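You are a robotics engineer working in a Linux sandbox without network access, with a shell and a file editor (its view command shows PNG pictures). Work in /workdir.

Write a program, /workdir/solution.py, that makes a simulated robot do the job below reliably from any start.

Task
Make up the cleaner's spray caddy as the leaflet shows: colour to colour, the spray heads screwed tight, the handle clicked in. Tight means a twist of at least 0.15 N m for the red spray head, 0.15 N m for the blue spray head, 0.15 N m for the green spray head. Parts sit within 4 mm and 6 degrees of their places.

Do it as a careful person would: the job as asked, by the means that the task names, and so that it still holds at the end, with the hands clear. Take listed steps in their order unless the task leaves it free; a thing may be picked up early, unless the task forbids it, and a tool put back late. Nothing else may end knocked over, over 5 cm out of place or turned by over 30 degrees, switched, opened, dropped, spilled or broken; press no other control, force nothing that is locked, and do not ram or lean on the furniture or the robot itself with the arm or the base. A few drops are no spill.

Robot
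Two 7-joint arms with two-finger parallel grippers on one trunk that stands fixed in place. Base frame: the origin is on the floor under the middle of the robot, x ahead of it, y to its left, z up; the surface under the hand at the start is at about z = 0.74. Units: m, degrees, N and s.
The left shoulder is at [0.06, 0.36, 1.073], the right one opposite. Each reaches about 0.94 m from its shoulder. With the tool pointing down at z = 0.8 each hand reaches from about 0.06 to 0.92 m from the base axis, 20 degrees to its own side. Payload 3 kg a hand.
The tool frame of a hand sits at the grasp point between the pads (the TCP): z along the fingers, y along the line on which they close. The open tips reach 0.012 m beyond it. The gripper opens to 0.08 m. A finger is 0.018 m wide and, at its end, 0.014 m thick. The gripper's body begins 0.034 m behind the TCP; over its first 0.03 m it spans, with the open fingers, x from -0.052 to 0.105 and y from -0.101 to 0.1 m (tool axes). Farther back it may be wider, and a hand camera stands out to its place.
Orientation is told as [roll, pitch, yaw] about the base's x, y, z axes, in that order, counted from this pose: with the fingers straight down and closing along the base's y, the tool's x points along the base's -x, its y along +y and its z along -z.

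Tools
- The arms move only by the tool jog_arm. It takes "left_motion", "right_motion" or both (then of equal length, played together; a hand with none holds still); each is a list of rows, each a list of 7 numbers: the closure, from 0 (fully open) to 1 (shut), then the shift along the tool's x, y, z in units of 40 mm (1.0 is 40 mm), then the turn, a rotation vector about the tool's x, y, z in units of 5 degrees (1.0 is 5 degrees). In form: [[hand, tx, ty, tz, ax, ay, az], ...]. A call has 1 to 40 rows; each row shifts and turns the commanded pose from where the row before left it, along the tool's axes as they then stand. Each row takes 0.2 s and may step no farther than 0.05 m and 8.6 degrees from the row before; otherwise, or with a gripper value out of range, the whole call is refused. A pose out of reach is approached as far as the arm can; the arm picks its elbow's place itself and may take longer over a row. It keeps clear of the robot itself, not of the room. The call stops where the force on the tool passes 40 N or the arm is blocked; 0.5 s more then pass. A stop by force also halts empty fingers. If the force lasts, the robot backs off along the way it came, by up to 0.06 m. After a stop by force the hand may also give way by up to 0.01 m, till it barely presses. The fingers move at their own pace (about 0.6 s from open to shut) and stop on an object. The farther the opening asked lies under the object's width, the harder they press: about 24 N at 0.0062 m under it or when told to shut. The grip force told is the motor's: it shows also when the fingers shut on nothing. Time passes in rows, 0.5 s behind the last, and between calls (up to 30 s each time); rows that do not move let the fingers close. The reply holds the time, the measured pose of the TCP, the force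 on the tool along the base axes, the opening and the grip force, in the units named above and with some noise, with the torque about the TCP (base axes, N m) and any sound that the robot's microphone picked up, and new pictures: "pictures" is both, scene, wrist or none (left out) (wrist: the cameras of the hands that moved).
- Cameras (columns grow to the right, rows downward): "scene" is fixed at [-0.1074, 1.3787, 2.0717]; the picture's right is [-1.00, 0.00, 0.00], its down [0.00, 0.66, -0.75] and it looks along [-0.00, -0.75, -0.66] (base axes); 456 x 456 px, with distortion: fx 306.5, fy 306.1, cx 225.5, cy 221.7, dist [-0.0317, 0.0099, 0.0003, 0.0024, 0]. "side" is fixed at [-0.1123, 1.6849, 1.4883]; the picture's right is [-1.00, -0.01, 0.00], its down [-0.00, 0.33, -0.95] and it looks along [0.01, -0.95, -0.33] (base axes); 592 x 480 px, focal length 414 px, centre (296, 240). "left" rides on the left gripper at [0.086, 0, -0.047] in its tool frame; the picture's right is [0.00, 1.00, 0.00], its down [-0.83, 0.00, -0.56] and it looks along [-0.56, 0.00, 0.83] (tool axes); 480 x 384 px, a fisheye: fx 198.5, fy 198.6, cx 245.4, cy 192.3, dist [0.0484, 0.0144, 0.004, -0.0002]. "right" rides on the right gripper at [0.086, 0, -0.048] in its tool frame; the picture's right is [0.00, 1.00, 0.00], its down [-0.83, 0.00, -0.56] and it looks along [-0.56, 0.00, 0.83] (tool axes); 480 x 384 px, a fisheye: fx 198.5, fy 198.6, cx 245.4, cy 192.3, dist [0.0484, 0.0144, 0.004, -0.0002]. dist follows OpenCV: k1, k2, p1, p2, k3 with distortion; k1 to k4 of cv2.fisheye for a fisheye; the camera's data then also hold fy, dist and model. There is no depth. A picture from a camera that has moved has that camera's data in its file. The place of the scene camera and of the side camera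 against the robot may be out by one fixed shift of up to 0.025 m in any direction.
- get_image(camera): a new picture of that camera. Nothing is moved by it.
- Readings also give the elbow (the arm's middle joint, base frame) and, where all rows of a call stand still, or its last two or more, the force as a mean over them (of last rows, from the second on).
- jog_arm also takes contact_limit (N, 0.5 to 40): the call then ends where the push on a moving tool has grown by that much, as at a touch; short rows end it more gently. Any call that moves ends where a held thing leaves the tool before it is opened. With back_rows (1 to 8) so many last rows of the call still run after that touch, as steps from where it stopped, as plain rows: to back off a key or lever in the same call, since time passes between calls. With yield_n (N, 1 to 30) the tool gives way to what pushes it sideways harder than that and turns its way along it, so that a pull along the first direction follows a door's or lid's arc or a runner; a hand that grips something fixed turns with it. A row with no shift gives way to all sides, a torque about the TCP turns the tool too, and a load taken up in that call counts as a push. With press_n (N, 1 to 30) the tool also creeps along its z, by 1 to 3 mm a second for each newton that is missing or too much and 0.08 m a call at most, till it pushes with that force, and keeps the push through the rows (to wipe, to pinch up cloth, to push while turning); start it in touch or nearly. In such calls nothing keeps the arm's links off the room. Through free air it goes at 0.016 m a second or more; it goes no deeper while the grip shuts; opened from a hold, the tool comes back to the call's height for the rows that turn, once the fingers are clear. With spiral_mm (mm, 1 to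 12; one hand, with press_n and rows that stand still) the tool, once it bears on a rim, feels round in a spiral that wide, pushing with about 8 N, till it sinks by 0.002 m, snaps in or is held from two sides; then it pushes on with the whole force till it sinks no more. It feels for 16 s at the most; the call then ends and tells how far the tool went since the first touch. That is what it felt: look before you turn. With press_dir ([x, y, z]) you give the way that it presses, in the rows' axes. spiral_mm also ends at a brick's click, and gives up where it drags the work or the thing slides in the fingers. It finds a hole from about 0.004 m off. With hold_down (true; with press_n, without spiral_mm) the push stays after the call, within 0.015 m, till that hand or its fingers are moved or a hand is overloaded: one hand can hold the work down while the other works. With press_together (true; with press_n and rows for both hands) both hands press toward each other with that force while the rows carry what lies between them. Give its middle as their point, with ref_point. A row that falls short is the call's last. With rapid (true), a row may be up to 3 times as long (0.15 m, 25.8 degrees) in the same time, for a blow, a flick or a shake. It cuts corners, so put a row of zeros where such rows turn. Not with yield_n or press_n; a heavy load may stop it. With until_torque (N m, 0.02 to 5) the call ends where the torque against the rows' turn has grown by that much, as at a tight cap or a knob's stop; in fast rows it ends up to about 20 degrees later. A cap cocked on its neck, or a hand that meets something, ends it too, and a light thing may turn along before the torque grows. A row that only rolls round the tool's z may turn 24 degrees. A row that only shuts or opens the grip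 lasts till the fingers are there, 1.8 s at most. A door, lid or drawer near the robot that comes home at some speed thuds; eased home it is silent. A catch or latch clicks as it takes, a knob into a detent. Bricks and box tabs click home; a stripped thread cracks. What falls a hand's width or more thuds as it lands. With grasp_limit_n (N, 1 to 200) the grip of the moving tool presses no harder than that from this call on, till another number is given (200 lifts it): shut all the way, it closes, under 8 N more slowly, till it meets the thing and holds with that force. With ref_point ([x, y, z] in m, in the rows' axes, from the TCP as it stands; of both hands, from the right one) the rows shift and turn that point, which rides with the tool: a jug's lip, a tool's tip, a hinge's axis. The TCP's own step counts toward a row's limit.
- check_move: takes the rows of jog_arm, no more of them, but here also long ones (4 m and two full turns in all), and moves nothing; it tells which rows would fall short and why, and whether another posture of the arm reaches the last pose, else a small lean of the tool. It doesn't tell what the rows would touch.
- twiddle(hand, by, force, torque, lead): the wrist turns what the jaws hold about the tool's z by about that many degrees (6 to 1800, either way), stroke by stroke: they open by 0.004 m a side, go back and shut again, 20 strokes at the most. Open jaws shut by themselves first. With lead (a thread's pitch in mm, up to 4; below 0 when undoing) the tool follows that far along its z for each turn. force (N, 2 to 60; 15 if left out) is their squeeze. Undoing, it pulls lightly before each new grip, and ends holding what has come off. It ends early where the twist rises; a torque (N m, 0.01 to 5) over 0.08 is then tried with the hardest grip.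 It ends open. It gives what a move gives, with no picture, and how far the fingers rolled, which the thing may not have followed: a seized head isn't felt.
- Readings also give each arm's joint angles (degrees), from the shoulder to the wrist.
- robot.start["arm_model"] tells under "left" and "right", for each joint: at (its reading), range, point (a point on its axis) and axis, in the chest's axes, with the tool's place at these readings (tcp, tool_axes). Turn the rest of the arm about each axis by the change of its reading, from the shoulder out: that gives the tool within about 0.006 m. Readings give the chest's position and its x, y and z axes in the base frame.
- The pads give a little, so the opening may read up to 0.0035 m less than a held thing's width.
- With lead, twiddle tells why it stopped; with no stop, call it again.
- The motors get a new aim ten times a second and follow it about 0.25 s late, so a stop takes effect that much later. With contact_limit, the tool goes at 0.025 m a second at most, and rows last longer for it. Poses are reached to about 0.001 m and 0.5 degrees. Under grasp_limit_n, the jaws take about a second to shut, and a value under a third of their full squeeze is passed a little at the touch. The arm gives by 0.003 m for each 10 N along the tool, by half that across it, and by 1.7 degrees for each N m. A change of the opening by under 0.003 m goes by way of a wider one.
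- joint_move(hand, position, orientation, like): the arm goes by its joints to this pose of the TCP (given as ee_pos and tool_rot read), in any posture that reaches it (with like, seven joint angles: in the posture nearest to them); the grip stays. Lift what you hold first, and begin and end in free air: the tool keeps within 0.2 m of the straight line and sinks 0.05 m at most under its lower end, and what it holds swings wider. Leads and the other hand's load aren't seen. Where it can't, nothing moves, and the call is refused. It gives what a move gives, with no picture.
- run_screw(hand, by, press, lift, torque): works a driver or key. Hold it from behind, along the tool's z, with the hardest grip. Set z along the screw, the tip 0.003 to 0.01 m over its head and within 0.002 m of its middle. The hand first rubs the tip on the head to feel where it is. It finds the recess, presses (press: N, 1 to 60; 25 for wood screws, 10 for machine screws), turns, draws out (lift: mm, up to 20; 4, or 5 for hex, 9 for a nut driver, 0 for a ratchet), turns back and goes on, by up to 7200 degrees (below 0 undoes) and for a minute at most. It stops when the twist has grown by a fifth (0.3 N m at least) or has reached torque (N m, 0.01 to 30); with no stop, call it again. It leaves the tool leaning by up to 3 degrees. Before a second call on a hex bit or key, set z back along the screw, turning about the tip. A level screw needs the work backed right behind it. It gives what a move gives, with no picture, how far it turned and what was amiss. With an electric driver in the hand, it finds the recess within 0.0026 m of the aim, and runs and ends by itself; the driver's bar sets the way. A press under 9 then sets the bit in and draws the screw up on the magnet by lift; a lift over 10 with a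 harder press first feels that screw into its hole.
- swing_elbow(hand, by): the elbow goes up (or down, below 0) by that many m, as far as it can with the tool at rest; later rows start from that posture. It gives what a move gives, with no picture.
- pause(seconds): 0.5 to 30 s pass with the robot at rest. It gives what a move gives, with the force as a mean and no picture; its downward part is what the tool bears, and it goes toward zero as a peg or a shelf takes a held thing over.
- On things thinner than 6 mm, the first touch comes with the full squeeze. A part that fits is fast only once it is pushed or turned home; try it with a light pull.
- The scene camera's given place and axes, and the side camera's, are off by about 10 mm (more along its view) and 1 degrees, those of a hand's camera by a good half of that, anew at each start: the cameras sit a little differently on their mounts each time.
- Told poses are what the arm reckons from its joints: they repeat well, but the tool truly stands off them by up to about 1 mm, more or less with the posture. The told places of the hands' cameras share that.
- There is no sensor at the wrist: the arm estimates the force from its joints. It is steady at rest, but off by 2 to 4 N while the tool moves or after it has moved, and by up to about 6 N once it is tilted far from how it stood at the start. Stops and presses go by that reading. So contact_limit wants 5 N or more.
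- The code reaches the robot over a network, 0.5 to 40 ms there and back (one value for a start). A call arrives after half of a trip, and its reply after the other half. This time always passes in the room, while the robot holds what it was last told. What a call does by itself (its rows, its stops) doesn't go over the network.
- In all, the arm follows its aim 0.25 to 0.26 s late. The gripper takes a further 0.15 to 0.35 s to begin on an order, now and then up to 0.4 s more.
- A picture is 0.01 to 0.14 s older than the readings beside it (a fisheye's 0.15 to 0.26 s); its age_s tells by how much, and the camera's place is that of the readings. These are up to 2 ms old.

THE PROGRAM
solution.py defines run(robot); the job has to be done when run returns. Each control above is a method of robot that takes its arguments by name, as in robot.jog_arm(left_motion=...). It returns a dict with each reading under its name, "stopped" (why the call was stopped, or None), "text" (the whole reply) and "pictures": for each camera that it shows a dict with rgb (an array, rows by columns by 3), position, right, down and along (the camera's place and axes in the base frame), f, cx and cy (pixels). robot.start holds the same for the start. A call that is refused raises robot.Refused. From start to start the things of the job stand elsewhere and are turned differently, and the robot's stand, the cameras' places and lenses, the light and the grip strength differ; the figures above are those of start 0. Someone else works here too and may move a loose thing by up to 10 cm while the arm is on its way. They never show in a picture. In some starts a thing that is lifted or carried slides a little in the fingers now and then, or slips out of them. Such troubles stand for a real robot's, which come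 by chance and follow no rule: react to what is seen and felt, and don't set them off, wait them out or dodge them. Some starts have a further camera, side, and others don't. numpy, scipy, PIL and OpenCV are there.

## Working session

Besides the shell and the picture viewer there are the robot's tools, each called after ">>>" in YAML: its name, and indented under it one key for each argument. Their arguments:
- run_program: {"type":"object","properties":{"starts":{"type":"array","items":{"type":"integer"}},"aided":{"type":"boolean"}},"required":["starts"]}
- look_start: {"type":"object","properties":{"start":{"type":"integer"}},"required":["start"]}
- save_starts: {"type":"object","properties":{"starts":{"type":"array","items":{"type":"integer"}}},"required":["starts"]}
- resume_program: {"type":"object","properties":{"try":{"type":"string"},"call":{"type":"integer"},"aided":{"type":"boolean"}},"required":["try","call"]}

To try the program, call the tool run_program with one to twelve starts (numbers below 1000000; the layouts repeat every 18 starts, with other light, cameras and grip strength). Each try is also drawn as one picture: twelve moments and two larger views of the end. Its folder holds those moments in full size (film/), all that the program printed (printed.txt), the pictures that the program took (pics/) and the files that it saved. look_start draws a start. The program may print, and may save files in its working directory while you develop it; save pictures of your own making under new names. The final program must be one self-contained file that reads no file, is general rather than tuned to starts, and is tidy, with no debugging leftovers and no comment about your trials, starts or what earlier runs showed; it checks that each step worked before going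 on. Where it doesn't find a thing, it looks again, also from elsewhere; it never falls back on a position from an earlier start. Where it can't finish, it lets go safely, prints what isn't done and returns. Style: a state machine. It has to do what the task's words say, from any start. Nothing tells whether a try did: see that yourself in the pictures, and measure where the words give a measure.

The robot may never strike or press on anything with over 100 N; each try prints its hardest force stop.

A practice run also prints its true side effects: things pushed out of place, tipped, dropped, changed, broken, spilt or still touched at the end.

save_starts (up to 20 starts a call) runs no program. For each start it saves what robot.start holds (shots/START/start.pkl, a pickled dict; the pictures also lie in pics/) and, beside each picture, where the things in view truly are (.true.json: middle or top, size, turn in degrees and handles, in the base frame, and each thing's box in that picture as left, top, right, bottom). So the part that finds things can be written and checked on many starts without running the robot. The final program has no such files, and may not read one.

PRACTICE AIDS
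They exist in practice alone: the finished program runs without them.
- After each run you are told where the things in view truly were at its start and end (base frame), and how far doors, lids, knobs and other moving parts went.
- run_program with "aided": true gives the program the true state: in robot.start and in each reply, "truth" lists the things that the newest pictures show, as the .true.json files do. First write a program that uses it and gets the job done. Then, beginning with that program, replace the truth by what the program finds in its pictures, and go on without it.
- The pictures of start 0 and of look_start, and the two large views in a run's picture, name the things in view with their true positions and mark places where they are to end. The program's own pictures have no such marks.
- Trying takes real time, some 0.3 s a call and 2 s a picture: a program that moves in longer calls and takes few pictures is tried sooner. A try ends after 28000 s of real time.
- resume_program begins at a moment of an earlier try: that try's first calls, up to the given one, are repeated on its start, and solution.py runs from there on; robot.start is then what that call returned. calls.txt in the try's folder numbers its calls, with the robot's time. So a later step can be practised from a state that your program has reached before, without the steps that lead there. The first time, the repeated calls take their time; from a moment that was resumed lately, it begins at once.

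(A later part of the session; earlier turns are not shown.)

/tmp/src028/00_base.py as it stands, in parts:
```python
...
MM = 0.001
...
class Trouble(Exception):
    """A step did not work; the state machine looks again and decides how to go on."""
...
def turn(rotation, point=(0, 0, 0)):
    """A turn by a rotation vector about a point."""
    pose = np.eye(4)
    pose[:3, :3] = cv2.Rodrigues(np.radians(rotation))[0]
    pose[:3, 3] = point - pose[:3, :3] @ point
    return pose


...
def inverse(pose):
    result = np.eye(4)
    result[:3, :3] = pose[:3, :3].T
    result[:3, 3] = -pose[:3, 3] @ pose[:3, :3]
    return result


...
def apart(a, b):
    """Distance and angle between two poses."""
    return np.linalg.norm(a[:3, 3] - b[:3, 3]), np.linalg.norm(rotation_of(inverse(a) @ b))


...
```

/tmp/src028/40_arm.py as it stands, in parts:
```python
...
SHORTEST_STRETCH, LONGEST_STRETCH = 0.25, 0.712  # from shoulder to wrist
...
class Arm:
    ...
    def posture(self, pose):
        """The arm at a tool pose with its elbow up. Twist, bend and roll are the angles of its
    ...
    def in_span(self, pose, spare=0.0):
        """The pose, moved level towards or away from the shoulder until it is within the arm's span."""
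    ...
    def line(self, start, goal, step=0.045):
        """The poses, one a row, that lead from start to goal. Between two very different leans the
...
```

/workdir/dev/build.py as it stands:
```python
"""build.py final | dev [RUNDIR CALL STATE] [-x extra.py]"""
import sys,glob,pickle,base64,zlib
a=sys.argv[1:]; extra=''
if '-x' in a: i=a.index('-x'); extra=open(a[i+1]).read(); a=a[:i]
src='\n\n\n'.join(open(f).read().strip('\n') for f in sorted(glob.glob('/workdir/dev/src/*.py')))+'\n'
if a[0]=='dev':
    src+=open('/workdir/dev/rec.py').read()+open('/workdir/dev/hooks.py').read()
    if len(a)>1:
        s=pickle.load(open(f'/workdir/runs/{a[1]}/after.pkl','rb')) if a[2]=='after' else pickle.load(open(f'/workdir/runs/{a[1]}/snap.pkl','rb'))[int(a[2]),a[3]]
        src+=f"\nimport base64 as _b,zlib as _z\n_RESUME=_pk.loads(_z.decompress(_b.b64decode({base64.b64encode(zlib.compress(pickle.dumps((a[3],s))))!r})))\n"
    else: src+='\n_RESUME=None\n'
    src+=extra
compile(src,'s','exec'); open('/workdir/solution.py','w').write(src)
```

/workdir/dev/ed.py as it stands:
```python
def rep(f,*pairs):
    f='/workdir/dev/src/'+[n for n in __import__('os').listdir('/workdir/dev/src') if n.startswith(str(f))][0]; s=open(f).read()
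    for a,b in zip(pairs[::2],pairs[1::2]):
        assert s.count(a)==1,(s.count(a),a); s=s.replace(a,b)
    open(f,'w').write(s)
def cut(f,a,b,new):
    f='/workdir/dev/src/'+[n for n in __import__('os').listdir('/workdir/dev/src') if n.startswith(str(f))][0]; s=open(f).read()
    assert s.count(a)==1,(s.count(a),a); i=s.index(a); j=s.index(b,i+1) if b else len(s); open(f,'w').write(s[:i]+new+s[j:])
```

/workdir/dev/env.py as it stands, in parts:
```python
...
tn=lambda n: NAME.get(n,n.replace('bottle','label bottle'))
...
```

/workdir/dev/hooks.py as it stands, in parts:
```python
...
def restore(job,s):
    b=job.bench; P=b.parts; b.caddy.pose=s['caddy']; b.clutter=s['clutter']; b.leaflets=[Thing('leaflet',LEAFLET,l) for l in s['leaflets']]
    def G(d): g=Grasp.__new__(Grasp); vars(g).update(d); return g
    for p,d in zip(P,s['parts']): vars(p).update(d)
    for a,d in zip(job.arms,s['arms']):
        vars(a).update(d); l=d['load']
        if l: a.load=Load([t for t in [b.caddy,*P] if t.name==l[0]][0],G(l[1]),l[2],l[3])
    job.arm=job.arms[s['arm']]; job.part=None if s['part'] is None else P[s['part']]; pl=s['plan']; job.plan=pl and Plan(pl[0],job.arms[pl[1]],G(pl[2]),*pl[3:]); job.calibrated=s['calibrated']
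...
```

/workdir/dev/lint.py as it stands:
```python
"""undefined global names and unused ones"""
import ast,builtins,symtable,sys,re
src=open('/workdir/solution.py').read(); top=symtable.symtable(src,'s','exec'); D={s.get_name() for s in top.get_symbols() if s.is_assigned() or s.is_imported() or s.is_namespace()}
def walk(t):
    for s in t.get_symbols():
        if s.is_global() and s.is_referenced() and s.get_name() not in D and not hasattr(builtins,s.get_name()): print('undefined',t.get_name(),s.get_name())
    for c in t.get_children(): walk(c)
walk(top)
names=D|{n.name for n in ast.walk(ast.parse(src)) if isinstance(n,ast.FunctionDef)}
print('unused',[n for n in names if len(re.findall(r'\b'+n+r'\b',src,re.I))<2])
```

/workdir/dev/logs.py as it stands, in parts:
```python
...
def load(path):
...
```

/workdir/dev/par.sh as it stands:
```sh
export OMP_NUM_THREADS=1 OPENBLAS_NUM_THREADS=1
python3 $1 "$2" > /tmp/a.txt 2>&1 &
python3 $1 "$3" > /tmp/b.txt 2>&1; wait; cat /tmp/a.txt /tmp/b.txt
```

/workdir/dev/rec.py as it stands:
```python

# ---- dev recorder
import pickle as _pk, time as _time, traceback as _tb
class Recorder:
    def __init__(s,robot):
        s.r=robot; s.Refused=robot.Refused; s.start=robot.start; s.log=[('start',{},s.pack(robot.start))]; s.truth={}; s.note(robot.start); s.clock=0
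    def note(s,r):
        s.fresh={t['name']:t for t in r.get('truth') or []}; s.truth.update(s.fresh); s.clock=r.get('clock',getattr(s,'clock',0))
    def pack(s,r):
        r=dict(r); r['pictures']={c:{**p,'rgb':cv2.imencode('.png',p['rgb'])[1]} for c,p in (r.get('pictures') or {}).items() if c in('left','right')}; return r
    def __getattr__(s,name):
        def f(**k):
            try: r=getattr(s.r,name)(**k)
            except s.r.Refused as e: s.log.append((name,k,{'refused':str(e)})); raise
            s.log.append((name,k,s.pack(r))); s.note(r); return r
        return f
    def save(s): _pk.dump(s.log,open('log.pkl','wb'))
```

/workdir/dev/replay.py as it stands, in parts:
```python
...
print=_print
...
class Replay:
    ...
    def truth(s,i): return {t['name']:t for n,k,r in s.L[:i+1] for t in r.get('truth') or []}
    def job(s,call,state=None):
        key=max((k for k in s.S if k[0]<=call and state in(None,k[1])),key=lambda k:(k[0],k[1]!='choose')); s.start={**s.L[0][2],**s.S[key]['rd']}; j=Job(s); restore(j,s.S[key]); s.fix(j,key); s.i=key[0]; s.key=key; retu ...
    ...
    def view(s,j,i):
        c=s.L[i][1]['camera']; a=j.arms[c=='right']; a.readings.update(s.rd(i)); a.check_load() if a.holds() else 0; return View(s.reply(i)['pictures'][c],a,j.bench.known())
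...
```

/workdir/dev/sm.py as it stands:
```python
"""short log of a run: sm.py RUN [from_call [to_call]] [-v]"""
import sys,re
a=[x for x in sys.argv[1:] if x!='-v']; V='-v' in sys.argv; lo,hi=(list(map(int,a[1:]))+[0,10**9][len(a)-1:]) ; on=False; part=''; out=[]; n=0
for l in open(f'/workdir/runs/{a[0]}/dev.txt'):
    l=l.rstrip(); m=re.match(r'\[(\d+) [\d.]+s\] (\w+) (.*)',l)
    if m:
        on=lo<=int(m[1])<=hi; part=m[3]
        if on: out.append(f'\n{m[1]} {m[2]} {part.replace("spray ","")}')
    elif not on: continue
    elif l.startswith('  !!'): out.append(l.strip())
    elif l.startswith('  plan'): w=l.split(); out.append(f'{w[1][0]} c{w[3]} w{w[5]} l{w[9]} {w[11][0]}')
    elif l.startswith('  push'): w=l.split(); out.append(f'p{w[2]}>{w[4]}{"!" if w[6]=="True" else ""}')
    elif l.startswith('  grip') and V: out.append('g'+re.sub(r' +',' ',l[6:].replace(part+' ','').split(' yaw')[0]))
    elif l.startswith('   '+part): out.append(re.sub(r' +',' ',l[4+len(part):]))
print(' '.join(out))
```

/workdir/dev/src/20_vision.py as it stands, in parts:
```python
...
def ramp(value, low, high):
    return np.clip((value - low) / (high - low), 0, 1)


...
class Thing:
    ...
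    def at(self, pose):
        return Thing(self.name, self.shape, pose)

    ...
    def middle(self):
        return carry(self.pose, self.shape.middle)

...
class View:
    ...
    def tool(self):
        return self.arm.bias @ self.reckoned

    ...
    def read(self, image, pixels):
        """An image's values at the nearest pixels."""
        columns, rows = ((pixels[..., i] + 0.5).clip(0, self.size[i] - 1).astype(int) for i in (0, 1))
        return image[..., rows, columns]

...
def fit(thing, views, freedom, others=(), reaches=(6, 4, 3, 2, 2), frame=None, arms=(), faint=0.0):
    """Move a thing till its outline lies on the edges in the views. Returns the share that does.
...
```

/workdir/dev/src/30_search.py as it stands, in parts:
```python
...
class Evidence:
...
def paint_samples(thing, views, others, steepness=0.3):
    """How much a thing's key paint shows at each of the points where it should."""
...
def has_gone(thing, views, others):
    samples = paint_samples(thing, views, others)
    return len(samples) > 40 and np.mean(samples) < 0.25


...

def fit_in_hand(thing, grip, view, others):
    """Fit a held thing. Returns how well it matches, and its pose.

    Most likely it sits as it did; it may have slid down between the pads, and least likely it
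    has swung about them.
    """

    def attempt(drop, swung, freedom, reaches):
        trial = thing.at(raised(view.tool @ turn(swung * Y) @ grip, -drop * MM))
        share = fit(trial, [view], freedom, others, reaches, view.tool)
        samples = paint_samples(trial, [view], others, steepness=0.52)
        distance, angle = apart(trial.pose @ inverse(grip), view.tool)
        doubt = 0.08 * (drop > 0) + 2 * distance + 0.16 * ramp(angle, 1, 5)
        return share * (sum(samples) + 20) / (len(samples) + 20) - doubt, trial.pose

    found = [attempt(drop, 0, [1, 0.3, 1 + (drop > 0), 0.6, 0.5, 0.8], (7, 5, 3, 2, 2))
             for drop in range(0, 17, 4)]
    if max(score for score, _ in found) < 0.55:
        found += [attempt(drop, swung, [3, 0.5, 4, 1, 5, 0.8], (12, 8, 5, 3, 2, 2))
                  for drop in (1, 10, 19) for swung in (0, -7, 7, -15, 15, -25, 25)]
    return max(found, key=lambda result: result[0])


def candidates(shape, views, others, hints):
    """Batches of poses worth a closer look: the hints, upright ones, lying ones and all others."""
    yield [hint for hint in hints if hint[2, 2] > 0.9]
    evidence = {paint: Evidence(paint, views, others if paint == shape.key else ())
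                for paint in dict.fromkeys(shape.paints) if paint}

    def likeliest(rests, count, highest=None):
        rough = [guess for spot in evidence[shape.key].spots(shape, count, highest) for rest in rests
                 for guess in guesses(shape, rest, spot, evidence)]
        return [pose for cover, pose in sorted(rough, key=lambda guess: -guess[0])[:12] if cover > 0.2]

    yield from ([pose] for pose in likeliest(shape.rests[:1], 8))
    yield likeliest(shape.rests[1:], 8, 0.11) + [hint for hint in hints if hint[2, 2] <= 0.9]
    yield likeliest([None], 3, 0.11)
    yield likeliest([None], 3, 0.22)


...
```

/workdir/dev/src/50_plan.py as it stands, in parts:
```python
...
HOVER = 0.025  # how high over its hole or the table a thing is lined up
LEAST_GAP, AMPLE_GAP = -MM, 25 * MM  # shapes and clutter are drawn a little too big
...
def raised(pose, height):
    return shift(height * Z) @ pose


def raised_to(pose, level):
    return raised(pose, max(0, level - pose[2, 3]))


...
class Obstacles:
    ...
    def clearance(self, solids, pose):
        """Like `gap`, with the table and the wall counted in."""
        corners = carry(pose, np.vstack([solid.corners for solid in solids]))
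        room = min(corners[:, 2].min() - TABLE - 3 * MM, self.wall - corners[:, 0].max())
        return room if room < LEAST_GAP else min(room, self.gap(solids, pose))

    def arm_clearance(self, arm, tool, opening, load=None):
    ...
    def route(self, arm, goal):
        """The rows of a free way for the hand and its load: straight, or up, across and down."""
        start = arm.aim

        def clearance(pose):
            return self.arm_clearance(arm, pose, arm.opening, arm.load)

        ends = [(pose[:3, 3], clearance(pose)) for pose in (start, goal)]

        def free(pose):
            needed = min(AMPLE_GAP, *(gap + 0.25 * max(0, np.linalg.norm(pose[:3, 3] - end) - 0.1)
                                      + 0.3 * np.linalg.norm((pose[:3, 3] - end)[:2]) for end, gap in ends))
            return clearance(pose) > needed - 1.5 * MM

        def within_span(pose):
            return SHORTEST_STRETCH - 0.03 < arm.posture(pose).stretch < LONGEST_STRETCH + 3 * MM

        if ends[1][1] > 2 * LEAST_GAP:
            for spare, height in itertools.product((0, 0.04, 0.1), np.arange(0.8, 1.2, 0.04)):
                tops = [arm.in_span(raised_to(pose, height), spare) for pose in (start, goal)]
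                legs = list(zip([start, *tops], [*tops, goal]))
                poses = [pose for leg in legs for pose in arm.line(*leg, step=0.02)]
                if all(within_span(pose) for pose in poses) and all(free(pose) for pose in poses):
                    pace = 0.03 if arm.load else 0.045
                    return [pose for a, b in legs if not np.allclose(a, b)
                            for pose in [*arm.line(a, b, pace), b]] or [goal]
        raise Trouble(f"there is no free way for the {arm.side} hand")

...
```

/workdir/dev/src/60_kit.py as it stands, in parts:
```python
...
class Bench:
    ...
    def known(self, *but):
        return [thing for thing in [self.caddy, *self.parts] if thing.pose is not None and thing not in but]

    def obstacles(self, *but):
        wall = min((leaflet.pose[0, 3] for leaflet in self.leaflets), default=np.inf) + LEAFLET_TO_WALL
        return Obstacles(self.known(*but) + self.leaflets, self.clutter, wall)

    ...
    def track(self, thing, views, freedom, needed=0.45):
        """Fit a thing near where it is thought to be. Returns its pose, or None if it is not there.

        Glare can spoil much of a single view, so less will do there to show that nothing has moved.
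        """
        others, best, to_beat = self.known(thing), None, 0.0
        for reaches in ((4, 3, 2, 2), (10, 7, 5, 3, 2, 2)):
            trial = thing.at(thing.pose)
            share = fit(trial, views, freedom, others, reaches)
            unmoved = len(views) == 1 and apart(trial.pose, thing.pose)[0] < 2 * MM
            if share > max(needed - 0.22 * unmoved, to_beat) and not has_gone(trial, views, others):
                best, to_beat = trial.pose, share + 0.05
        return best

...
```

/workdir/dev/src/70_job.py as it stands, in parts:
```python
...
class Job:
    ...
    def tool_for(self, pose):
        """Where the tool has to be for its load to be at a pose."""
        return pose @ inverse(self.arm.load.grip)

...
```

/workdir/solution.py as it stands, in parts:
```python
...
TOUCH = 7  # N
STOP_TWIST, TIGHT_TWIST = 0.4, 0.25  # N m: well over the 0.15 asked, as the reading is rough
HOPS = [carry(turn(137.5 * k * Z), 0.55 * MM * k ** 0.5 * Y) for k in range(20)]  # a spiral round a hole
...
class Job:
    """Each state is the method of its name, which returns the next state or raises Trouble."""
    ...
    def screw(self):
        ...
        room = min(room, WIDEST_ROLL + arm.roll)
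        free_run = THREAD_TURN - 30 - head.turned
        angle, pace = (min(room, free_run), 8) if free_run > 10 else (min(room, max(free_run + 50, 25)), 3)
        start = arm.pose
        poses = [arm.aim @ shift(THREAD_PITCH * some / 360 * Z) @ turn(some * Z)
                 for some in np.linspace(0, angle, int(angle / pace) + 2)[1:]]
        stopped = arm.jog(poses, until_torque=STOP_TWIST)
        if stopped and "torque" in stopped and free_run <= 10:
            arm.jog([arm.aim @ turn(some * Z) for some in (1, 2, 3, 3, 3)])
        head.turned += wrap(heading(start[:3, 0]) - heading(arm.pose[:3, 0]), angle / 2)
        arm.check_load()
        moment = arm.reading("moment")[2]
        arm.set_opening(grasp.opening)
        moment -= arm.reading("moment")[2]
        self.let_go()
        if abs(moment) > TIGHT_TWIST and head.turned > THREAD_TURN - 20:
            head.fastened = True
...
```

View /workdir/view/a.png

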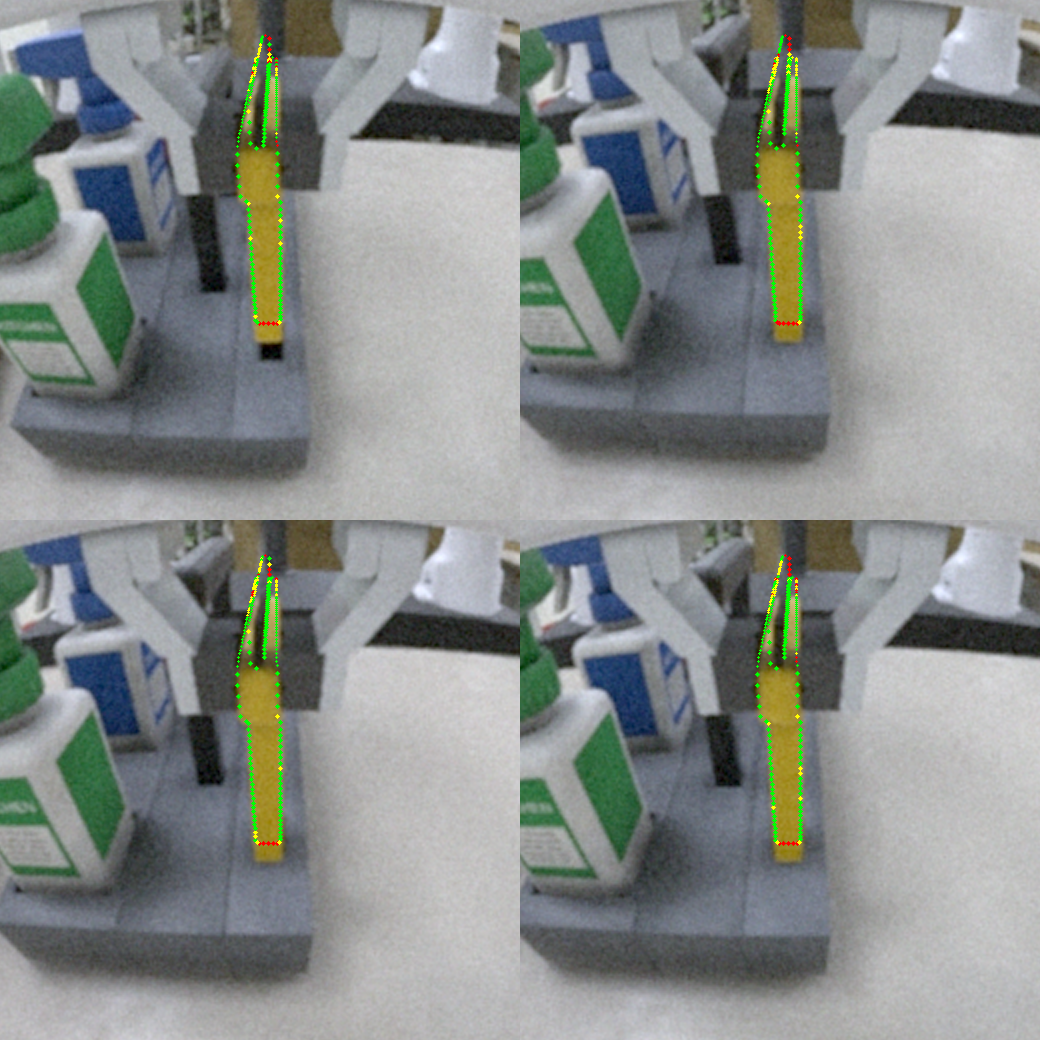

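```bash
cd /workdir/dev; cat > m2.py <<'E'
"""in-hand fit over recorded runs"""
from replay import *
import re
out=[]; j=None
for d in sorted(glob.glob('/workdir/runs/02[6789]_start*')+glob.glob('/workdir/runs/03*_start*'))[int(sys.argv[1])::2]:
    run=d.split('/')[-1]; R=Replay(run); ks=sorted(R.S,key=lambda k:(k[0],k[1]!='choose')); G=[int(x) for x in re.findall(r'grip \[(\d+)\]',open(d+'/dev.txt').read())]
    for k,k2 in zip(ks,ks[1:]):
        if k[1]!='put_in' or R.S[k]['part'] not in (9,10): continue
        j=j or R.job(*k); restore(j,R.S[k]); t=j.part
        for i in [g for g in G if k[0]<g<=k2[0]][:3]:
            v=R.view(j,i); T=R.truth(i)[tn(t.name)]; g=j.arm.load.grip; sc,P=fit_in_hand(t,g,v,j.bench.known(t)); u=t.at(P)
            out.append((run,i,t.name,round(np.linalg.norm(t.at(v.tool@g).middle-T['centre'])/MM,1),round(np.linalg.norm(u.middle-T['centre'])/MM,1),round(u.lean,1),T['tilt'],round(sc,2),round(j.arm.load.grasp.tool[0,3]/MM)))
pickle.dump(out,open(f'/tmp/hand_{sys.argv[1]}.pkl','wb'))
E
cat > m3.py <<'E'
import pickle,numpy as np
O=sum((pickle.load(open(f'/tmp/hand_{i}.pkl','rb')) for i in (0,1)),[])
print(len(O),'median err',np.median([o[4] for o in O]),'p90',np.percentile([o[4] for o in O],90),'tilt p90',np.percentile([abs(o[5]-o[6]) for o in O],90))
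for o in O:
    if o[3]>2.5 or o[4]>2 or abs(o[5]-o[6])>1.3: print(*o)
E
sh par.sh m2.py 0 1; python3 m3.py
cat > /tmp/e.py <<'E'
from ed import *
rep(30,'''    Most likely it sits as it did; it may have slid down between the pads, and least likely it
    has swung about them.
    """
''','''    Most likely it sits as it did; it may have slid down between the pads, or have swung about
    them, which is rare unless it is held off its middle.
    """
    lever = np.cross(Z, thing.middle - view.tool[:3, 3]) @ view.tool[:3, 1]
    lopsided = abs(lever) > 0.02
''','0.16 * ramp(angle, 1, 5)','(0.06 if lopsided else 0.16) * ramp(angle, 1, 5)',
'''    if max(score for score, _ in found) < 0.55:''','''    if lopsided:
        found += [attempt(0, swung * np.sign(lever), [1, 0.3, 1, 0.6, 2, 0.8], (7, 5, 3, 2, 2))
                  for swung in (4, 8, 12)]
    if max(score for score, _ in found) < 0.55:''','doubt = 0.08 * (drop > 0) + 2 * distance + ','doubt = 0.08 * (drop > 0) + 0.03 * (swung != 0) + 2 * distance\n        doubt += ')
E
PYTHONPATH=. python3 /tmp/e.py; sh par.sh m2.py 0 1; python3 m3.py
```

```text
138 median err 0.9 p90 5.33 tilt p90 178.7
026_start37 595 handle 1.7 1.9 0.4 180 0.6 45
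026_start37 597 handle 1.6 1.7 0.3 180 0.56 45
026_start37 601 handle 0.9 2.2 0.6 180 0.67 45
026_start37 680 handle 4.8 4.9 0.3 179 0.47 45
026_start37 682 handle 4.4 4.7 0.3 179 0.6 45
026_start37 686 handle 4.3 5.4 0.5 179 0.65 45
026_start37 765 handle 6.9 7.3 0.3 179 0.47 45
026_start37 767 handle 6.4 6.5 0.4 179 0.51 45
026_start37 771 handle 6.9 7.0 0.4 179 0.57 45
026_start37 914 handle 0.3 0.8 0.5 180 0.69 -45
026_start37 916 handle 0.9 0.9 0.2 180 0.68 -45
026_start37 920 handle 0.7 0.8 0.2 180 0.65 -45
026_start37 999 handle 7.7 7.9 0.4 179 0.42 -45
026_start37 1001 handle 7.7 7.7 0.2 179 0.56 -45
026_start37 1005 handle 7.1 6.9 0.3 179 0.62 -45
026_start37 1084 handle 7.1 7.1 0.4 179 0.42 -45
026_start37 1086 handle 7.2 7.1 0.3 179 0.51 -45
026_start37 1090 handle 7.2 8.2 0.5 179 0.64 -45
026_start37 1287 handle 0.7 0.7 0.6 180 0.6 -45
026_start37 1290 handle 0.4 0.2 0.1 180 0.51 -45
026_start37 1294 handle 0.5 0.3 0.1 180 0.59 -45
026_start37 1373 handle 5.6 5.5 0.3 179 0.45 -45
026_start37 1375 handle 5.7 5.9 0.3 179 0.54 -45
026_start37 1379 handle 5.5 6.5 0.4 179 0.65 -45
026_start37 1459 handle 5.4 5.3 0.1 179 0.46 -45
026_start37 1461 handle 5.2 5.2 0.1 179 0.51 -45
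026_start37 1465 handle 5.4 5.9 0.3 179 0.66 -45
028_start66 653 squeegee 5.6 5.3 0.3 5 0.72 43
028_start66 655 squeegee 5.5 5.1 0.4 5 0.65 43
028_start66 659 squeegee 5.8 5.3 0.3 5 0.69 43
028_start66 738 squeegee 4.7 4.5 0.2 4 0.63 43
028_start66 740 squeegee 5.3 5.1 0.2 4 0.68 43
028_start66 744 squeegee 5.3 5.2 0.1 4 0.67 43
028_start66 823 squeegee 4.1 4.0 0.5 4 0.62 43
028_start66 825 squeegee 3.8 3.9 0.4 4 0.65 43
028_start66 829 squeegee 4.3 4.3 0.4 4 0.7 43
026_start38 637 squeegee 0.7 2.5 1.1 0 0.43 43
138 median err 0.9 p90 5.9 tilt p90 178.7
026_start37 595 handle 1.7 1.9 0.4 180 0.6 45
026_start37 597 handle 1.6 7.1 4.9 180 0.57 45
026_start37 601 handle 0.9 2.2 0.6 180 0.67 45
026_start37 680 handle 4.8 4.9 0.3 179 0.47 45
026_start37 682 handle 4.4 4.7 0.3 179 0.6 45
026_start37 686 handle 4.3 5.4 0.5 179 0.65 45
026_start37 765 handle 6.9 7.3 0.3 179 0.47 45
026_start37 767 handle 6.4 6.5 0.4 179 0.51 45
026_start37 771 handle 6.9 8.1 0.7 179 0.59 45
026_start37 914 handle 0.3 0.8 0.5 180 0.69 -45
026_start37 916 handle 0.9 0.9 0.2 180 0.68 -45
026_start37 920 handle 0.7 2.6 1.7 180 0.67 -45
026_start37 999 handle 7.7 7.9 0.4 179 0.42 -45
026_start37 1001 handle 7.7 7.7 0.2 179 0.56 -45
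026_start37 1005 handle 7.1 8.3 1.3 179 0.63 -45
026_start37 1084 handle 7.1 7.1 0.4 179 0.42 -45
026_start37 1086 handle 7.2 7.1 0.3 179 0.51 -45
026_start37 1090 handle 7.2 8.2 0.5 179 0.64 -45
026_start37 1287 handle 0.7 0.7 0.6 180 0.6 -45
026_start37 1290 handle 0.4 6.8 5.3 180 0.64 -45
026_start37 1294 handle 0.5 2.1 1.7 180 0.63 -45
026_start37 1373 handle 5.6 5.5 0.3 179 0.45 -45
026_start37 1375 handle 5.7 5.9 0.3 179 0.54 -45
026_start37 1379 handle 5.5 6.5 0.4 179 0.65 -45
026_start37 1459 handle 5.4 5.3 0.1 179 0.46 -45
026_start37 1461 handle 5.2 5.2 0.1 179 0.51 -45
026_start37 1465 handle 5.4 5.9 0.3 179 0.66 -45
027_start54 533 handle 0.5 3.4 2.3 0 0.79 -45
028_start66 653 squeegee 5.6 1.3 4.9 5 0.74 43
028_start66 655 squeegee 5.5 1.5 4.7 5 0.76 43
028_start66 659 squeegee 5.8 1.7 4.6 5 0.77 43
028_start66 738 squeegee 4.7 1.4 4.4 4 0.75 43
028_start66 740 squeegee 5.3 1.6 4.2 4 0.78 43
028_start66 744 squeegee 5.3 1.2 3.9 4 0.8 43
028_start66 823 squeegee 4.1 1.0 4.0 4 0.75 43
028_start66 825 squeegee 3.8 0.6 3.9 4 0.79 43
028_start66 829 squeegee 4.3 1.4 4.1 4 0.81 43
026_start38 637 squeegee 0.7 10.8 14.8 0 0.45 43
026_start48 709 handle 0.9 3.3 2.5 0 0.79 45
027_start53 549 handle 0.8 4.1 2.6 0 0.75 45
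027_start53 551 handle 1.1 4.9 3.1 0 0.74 45
027_start53 553 handle 0.5 4.3 2.6 0 0.75 45
028_start75 628 handle 0.8 1.9 1.5 0 0.83 45
```

```bash
cd /workdir/dev; cat > /tmp/e.py <<'E'
from ed import *
cut(30,'def fit_in_hand','def candidates','''def fit_in_hand(thing, grip, view, others):
    """Fit a held thing. Returns how well it matches, and its pose.

    Most likely it sits as it did. It may have slid down between the pads or have swung about
    them, which is rare unless it is thin and held off its middle.
    """

    def attempt(drop, swung, freedom, reaches=(7, 5, 3, 2, 2), rarity=0.16):
        trial = thing.at(raised(view.tool @ turn(swung * Y) @ grip, -drop * MM))
        share = fit(trial, [view], freedom, others, reaches, view.tool)
        samples = paint_samples(trial, [view], others, steepness=0.52)
        distance, angle = apart(trial.pose @ inverse(grip), view.tool)
        doubt = 0.08 * (drop > 0) + 2 * distance + rarity * ramp(angle, 1, 5)
        return share * (sum(samples) + 20) / (len(samples) + 20) - doubt, trial.pose

    found = [attempt(drop, 0, [1, 0.3, 1 + (drop > 0), 0.6, 0.5, 0.8]) for drop in range(0, 17, 4)]
    lever = np.cross(Z, thing.middle - view.tool[:3, 3]) @ view.tool[:3, 1]
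    if abs(lever) > 0.02 and view.arm.opening < 0.01:
        found += [attempt(0, swung * np.sign(lever), [1, 0.3, 1, 0.6, 2, 0.8], rarity=0.08) for swung in (4, 8)]
    if max(score for score, _ in found) < 0.55:
        found += [attempt(drop, swung, [3, 0.5, 4, 1, 5, 0.8], (12, 8, 5, 3, 2, 2))
                  for drop in (1, 10, 19) for swung in (0, -7, 7, -15, 15, -25, 25)]
    return max(found, key=lambda result: result[0])


'''.replace("rarity=0.08) for swung","rarity=0.08)\n                  for swung"))
cut(50,'        def free(pose):','        raise Trouble(f"there is no free','''        def free(pose, closest):
            needed = min(min(gap, closest) + 0.25 * max(0, np.linalg.norm(pose[:3, 3] - end) - 0.1)
                         + 0.3 * np.linalg.norm((pose[:3, 3] - end)[:2]) for end, gap in ends)
            return clearance(pose) > min(needed, AMPLE_GAP) - 1.5 * MM

        def within_span(pose):
            return SHORTEST_STRETCH - 0.03 < arm.posture(pose).stretch < LONGEST_STRETCH + 3 * MM

        if ends[1][1] > 2 * LEAST_GAP:
            for closest, spare, height in itertools.product((AMPLE_GAP, 2 * MM), (0, 0.04, 0.1),
                                                            np.arange(0.8, 1.2, 0.04)):
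                tops = [arm.in_span(raised_to(pose, height), spare) for pose in (start, goal)]
                legs = list(zip([start, *tops], [*tops, goal]))
                poses = [pose for leg in legs for pose in arm.line(*leg, step=0.02)]
                if all(within_span(pose) for pose in poses) and all(free(pose, closest) for pose in poses):
                    pace = 0.03 if arm.load else 0.045
                    return [pose for a, b in legs if not np.allclose(a, b)
                            for pose in [*arm.line(a, b, pace), b]] or [goal]
''')
rep(60,'apart(trial.pose, thing.pose)[0] < 2 * MM','apart(trial.pose, thing.pose)[0] < 3 * MM')
rep(30,'np.mean(samples) < 0.25','np.mean(samples) < 0.17')
E
PYTHONPATH=. python3 /tmp/e.py; sed -i "s/^for o in O:/for o in [o for o in O if o[0]!='026_start37']:/" m3.py; sh par.sh m2.py 0 1; python3 m3.py; cat > t10.py <<'E'
from replay import *
R=Replay('028_start75'); j=R.job(454,'set_aside'); a=j.arm; O=j.bench.obstacles(j.part); goal=j.tool_for(raised(j.plan.end,HOVER))
print([round(O.arm_clearance(a,raised(goal,h),a.opening,a.load)/MM) for h in np.arange(0,.2,.02)]); t0=time.time(); print(len(O.route(a,goal)),time.time()-t0)
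E
OMP_NUM_THREADS=1 python3 t10.py 2>&1 | tail -2
```

```text
138 median err 0.9 p90 5.33 tilt p90 178.7
027_start56 845 squeegee 0.9 1.7 2.2 0 0.52 43
028_start66 653 squeegee 5.6 1.3 4.9 5 0.75 43
028_start66 655 squeegee 5.5 1.5 4.7 5 0.78 43
028_start66 659 squeegee 5.8 1.7 4.6 5 0.78 43
028_start66 738 squeegee 4.7 1.4 4.4 4 0.76 43
028_start66 740 squeegee 5.3 1.6 4.2 4 0.8 43
028_start66 744 squeegee 5.3 1.2 3.9 4 0.82 43
028_start66 823 squeegee 4.1 1.0 4.0 4 0.76 43
028_start66 825 squeegee 3.8 0.6 3.9 4 0.8 43
028_start66 829 squeegee 4.3 1.4 4.1 4 0.83 43
026_start38 637 squeegee 0.7 2.5 1.1 0 0.43 43
[9, 8, 1, 1, 1, 6, 16, 25, 25, 25]
39 0.9761745929718018
```

```bash
cd /workdir/dev; python3 sm.py 028_start69 | grep -E "head" | cut -c1-150 | head -24; grep -h tight ../runs/028_start*/dev.txt | awk '{print $8, $12}' | sort -k2 -n | tr '\n' '|'
```

```text
202 PICK red head p45.0>46.3 r c2.0 w24 l0 T err [0.1 0.2 0.8] tilt 0.4/0 yaw 16.3/16.0 foot 0.764 
214 PUT_IN red head p40.0>39.2 err [ 0.6 -0.3 1.1] tilt 0.4/0 yaw 29.7/30.0 foot 0.871 
225 SCREW red head p45.0>44.3 err [0.1 1. 0.2] tilt 0.3/0 yaw 94.5/94.0 foot 0.869 
233 SCREW red head p45.0>44.9 err [ 0.9 -0.3 0.8] tilt 0.1/0 yaw -92.7/-93.0 foot 0.867 
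241 SCREW red head p45.0>45.8 err [0.1 0.5 1.1] tilt 0.1/0 yaw 86.8/87.0 foot 0.865 
249 SCREW red head p45.0>45.1 err [0.2 0.2 0.6] tilt 0.1/0 yaw 44.0/44.0 foot 0.865 
257 SCREW red head p45.0>45.6 err [-0.2 -0.2 0.5] tilt 0.2/0 yaw 10.8/11.0 foot 0.865 
266 SCREW red head p45.0>45.4 err [1. 0.4 0.5] tilt 0.0/0 yaw 9.0/10.0 foot 0.865 
275 PICK blue head p45.0>45.3 l c3.6 w74 l0 F err [-0.9 -0.1 0.1] tilt 0.7/0 yaw -178.5/-178.0 foot 0.766 
287 SET_ASIDE blue head p11.0>10.4 err [1. 1. 0.1] tilt 0.0/0 yaw 90.0/90.0 foot 0.74 
293 PICK blue head p45.0>45.2 r c1.9 w24 l0 T err [-0.2 0.2 0.6] tilt 0.5/0 yaw 90.1/90.0 foot 0.764 
306 PUT_IN blue head p40.0>39.5 err [0.3 0.1 0.5] tilt 0.2/0 yaw 30.8/31.0 foot 0.871 
317 SCREW blue head p45.0>45.4 err [-0.1 1.1 -0.1] tilt 0.2/0 yaw 103.2/103.0 foot 0.869 
325 SCREW blue head p45.0>45.4 err [ 0.3 -0.5 0.4] tilt 0.2/0 yaw -83.8/-84.0 foot 0.867 
333 SCREW blue head p45.0>45.3 err [-0.5 0.9 -0.6] tilt 0.3/0 yaw 94.8/95.0 foot 0.866 
341 SCREW blue head p45.0>45.5 err [1.1 0.7 0.1] tilt 0.5/0 yaw 44.9/45.0 foot 0.865 
349 SCREW blue head p45.0>45.0 err [ 0.4 0.6 -0.1] tilt 0.0/0 yaw 17.4/17.0 foot 0.865 
358 PICK green head p45.0>45.2 l c5.5 w24 l30 T err [ 0.5 -0.1 0.1] tilt 0.3/0 yaw -3.9/-4.0 foot 0.765 
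371 PUT_IN green head p40.0>38.8 err [ 0.4 -0.3 0.2] tilt 0.8/0 yaw 30.3/31.0 foot 0.871 
382 SCREW green head p45.0>45.1 err [-0.5 1.1 0.2] tilt 0.1/0 yaw 137.8/138.0 foot 0.869 
390 SCREW green head p45.0>45.6 err [ 0.5 -0.5 0.4] tilt 0.2/0 yaw -43.1/-43.0 foot 0.867 
398 SCREW green head p45.0>45.2 err [-0.2 0. -0. ] tilt 0.1/0 yaw 140.1/140.0 foot 0.866 
407 SCREW green head p45.0>45.7 err [1.4 0.2 0.4] tilt 0.2/0 yaw 44.6/45.0 foot 0.865 
415 SCREW green head p45.0>45.3 err [ 1. -0.5 0.2] tilt 0.1/0 yaw 13.6/14.0 foot 0.865 
0.31 732|0.36 733|0.39 733|0.26 734|0.34 734|0.39 734|0.28 735|0.35 735|0.35 735|0.38 735|0.42 735|0.50 735|0.55 735|0.43 736|0.44 736|0.44 736|0.47 736|0.48 736|0.54 736|0.39 737|0.41 737|0.46 737|0.48 737|0.50 737|0.50 737|0.56 737|0.57 737|0.51 738|0.55 738|0.56 738|0.60 738|0.70 738|0.60 741|
```

```bash
cd /workdir/dev; cat > m4.py <<'E'
"""moment drop on release for screw strokes"""
from replay import *
free=[];fin=[]
for d in sorted(glob.glob(f'/workdir/runs/{sys.argv[1]}_start*')):
    run=d.split('/')[-1]; R=Replay(run); ks=sorted(R.S,key=lambda k:(k[0],k[1]!='choose'))
    for k,k2 in zip(ks,ks[1:]):
        if k[1]!='screw' or k2[1]!='choose': continue
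        s=('left','right')[R.S[k2]['arm']]; p=R.S[k2]['parts'][R.S[k2]['part']]; e=k2[0]
        m=[R.L[i][2][s+'_moment'][2] for i in (e-3,e-2,e-1)]; w=R.L[e-2][2][s+'_gripper_width']
        (fin if p['fastened'] else free).append((round(m[1]-m[2],2),round(p['turned']),run[9:],m,round(w/MM,1)))
print(len(free),sorted(round(f[0],2) for f in free)[::12],sorted(free)[-4:],sorted(free)[:2])
for f in sorted(fin,key=lambda f:abs(f[0]))[::3]: print(f)
E
OMP_NUM_THREADS=1 python3 m4.py 028
```

```text
135 [-0.24, -0.07, -0.06, -0.03, -0.01, 0.0, 0.01, 0.02, 0.04, 0.06, 0.08, 0.23] [(0.16, 164, '74', [-0.05, 0.0, -0.16], 23.6), (0.23, 739, '69', [0.07, 0.36, 0.13], 23.5), (0.26, 525, '68', [-0.11, 0.0, -0.26], 23.5), (0.34, 162, '66', [-0.02, 0.36, 0.02], 23.5)] [(-0.24, 614, '71', [0.17, -0.14, 0.1], 23.6), (-0.22, 528, '66', [-0.04, 0.02, 0.24], 23.3)]
(0.26, 734, '73', [-0.05, 0.22, -0.04], 23.5)
(0.34, 734, '69', [0.11, 0.45, 0.11], 23.5)
(0.36, 733, '67', [0.09, 0.47, 0.11], 23.5)
(0.39, 737, '69', [-0.03, 0.45, 0.06], 23.5)
(0.42, 735, '66', [0.05, 0.44, 0.02], 23.5)
(0.44, 736, '71', [0.16, 0.69, 0.25], 23.6)
(0.48, 737, '73', [0.01, 0.56, 0.08], 23.5)
(0.5, 737, '68', [0.04, 0.45, -0.05], 23.5)
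(0.54, 736, '65', [-0.16, 0.45, -0.09], 23.5)
(0.56, 738, '72', [0.12, 0.68, 0.12], 23.6)
(0.6, 741, '69', [0.08, 0.68, 0.08], 23.5)
```

```bash
cd /workdir/dev; cat > /tmp/e.py <<'E'
from ed import *
rep(70,'STOP_TWIST, TIGHT_TWIST = 0.4, 0.25','STOP_TWIST, TIGHT_TWIST = 0.4, 0.3','(1, 2, 3, 3, 3)','(1, 2, 3, 3.5, 3.5, 3.5)')
E
PYTHONPATH=. python3 /tmp/e.py; cd ..; python3 dev/build.py final; python3 dev/lint.py; awk 'length>110' solution.py; rm -rf /tmp/src029; cp -r dev/src /tmp/src029; python3 dev/build.py dev; cd dev; cat > t10.py <<'E'
from replay import *
R=Replay('028_start67'); j=Job(R); j.end=lambda:0
try: j.run()
except Done as e: print('done',e)
print(R.i,len(R.L))
E
OMP_NUM_THREADS=1 python3 t10.py | tail -4
```

```text
unused []
The handle has clicked in.
The squeegee is in.
The brush is in.
457 459
```

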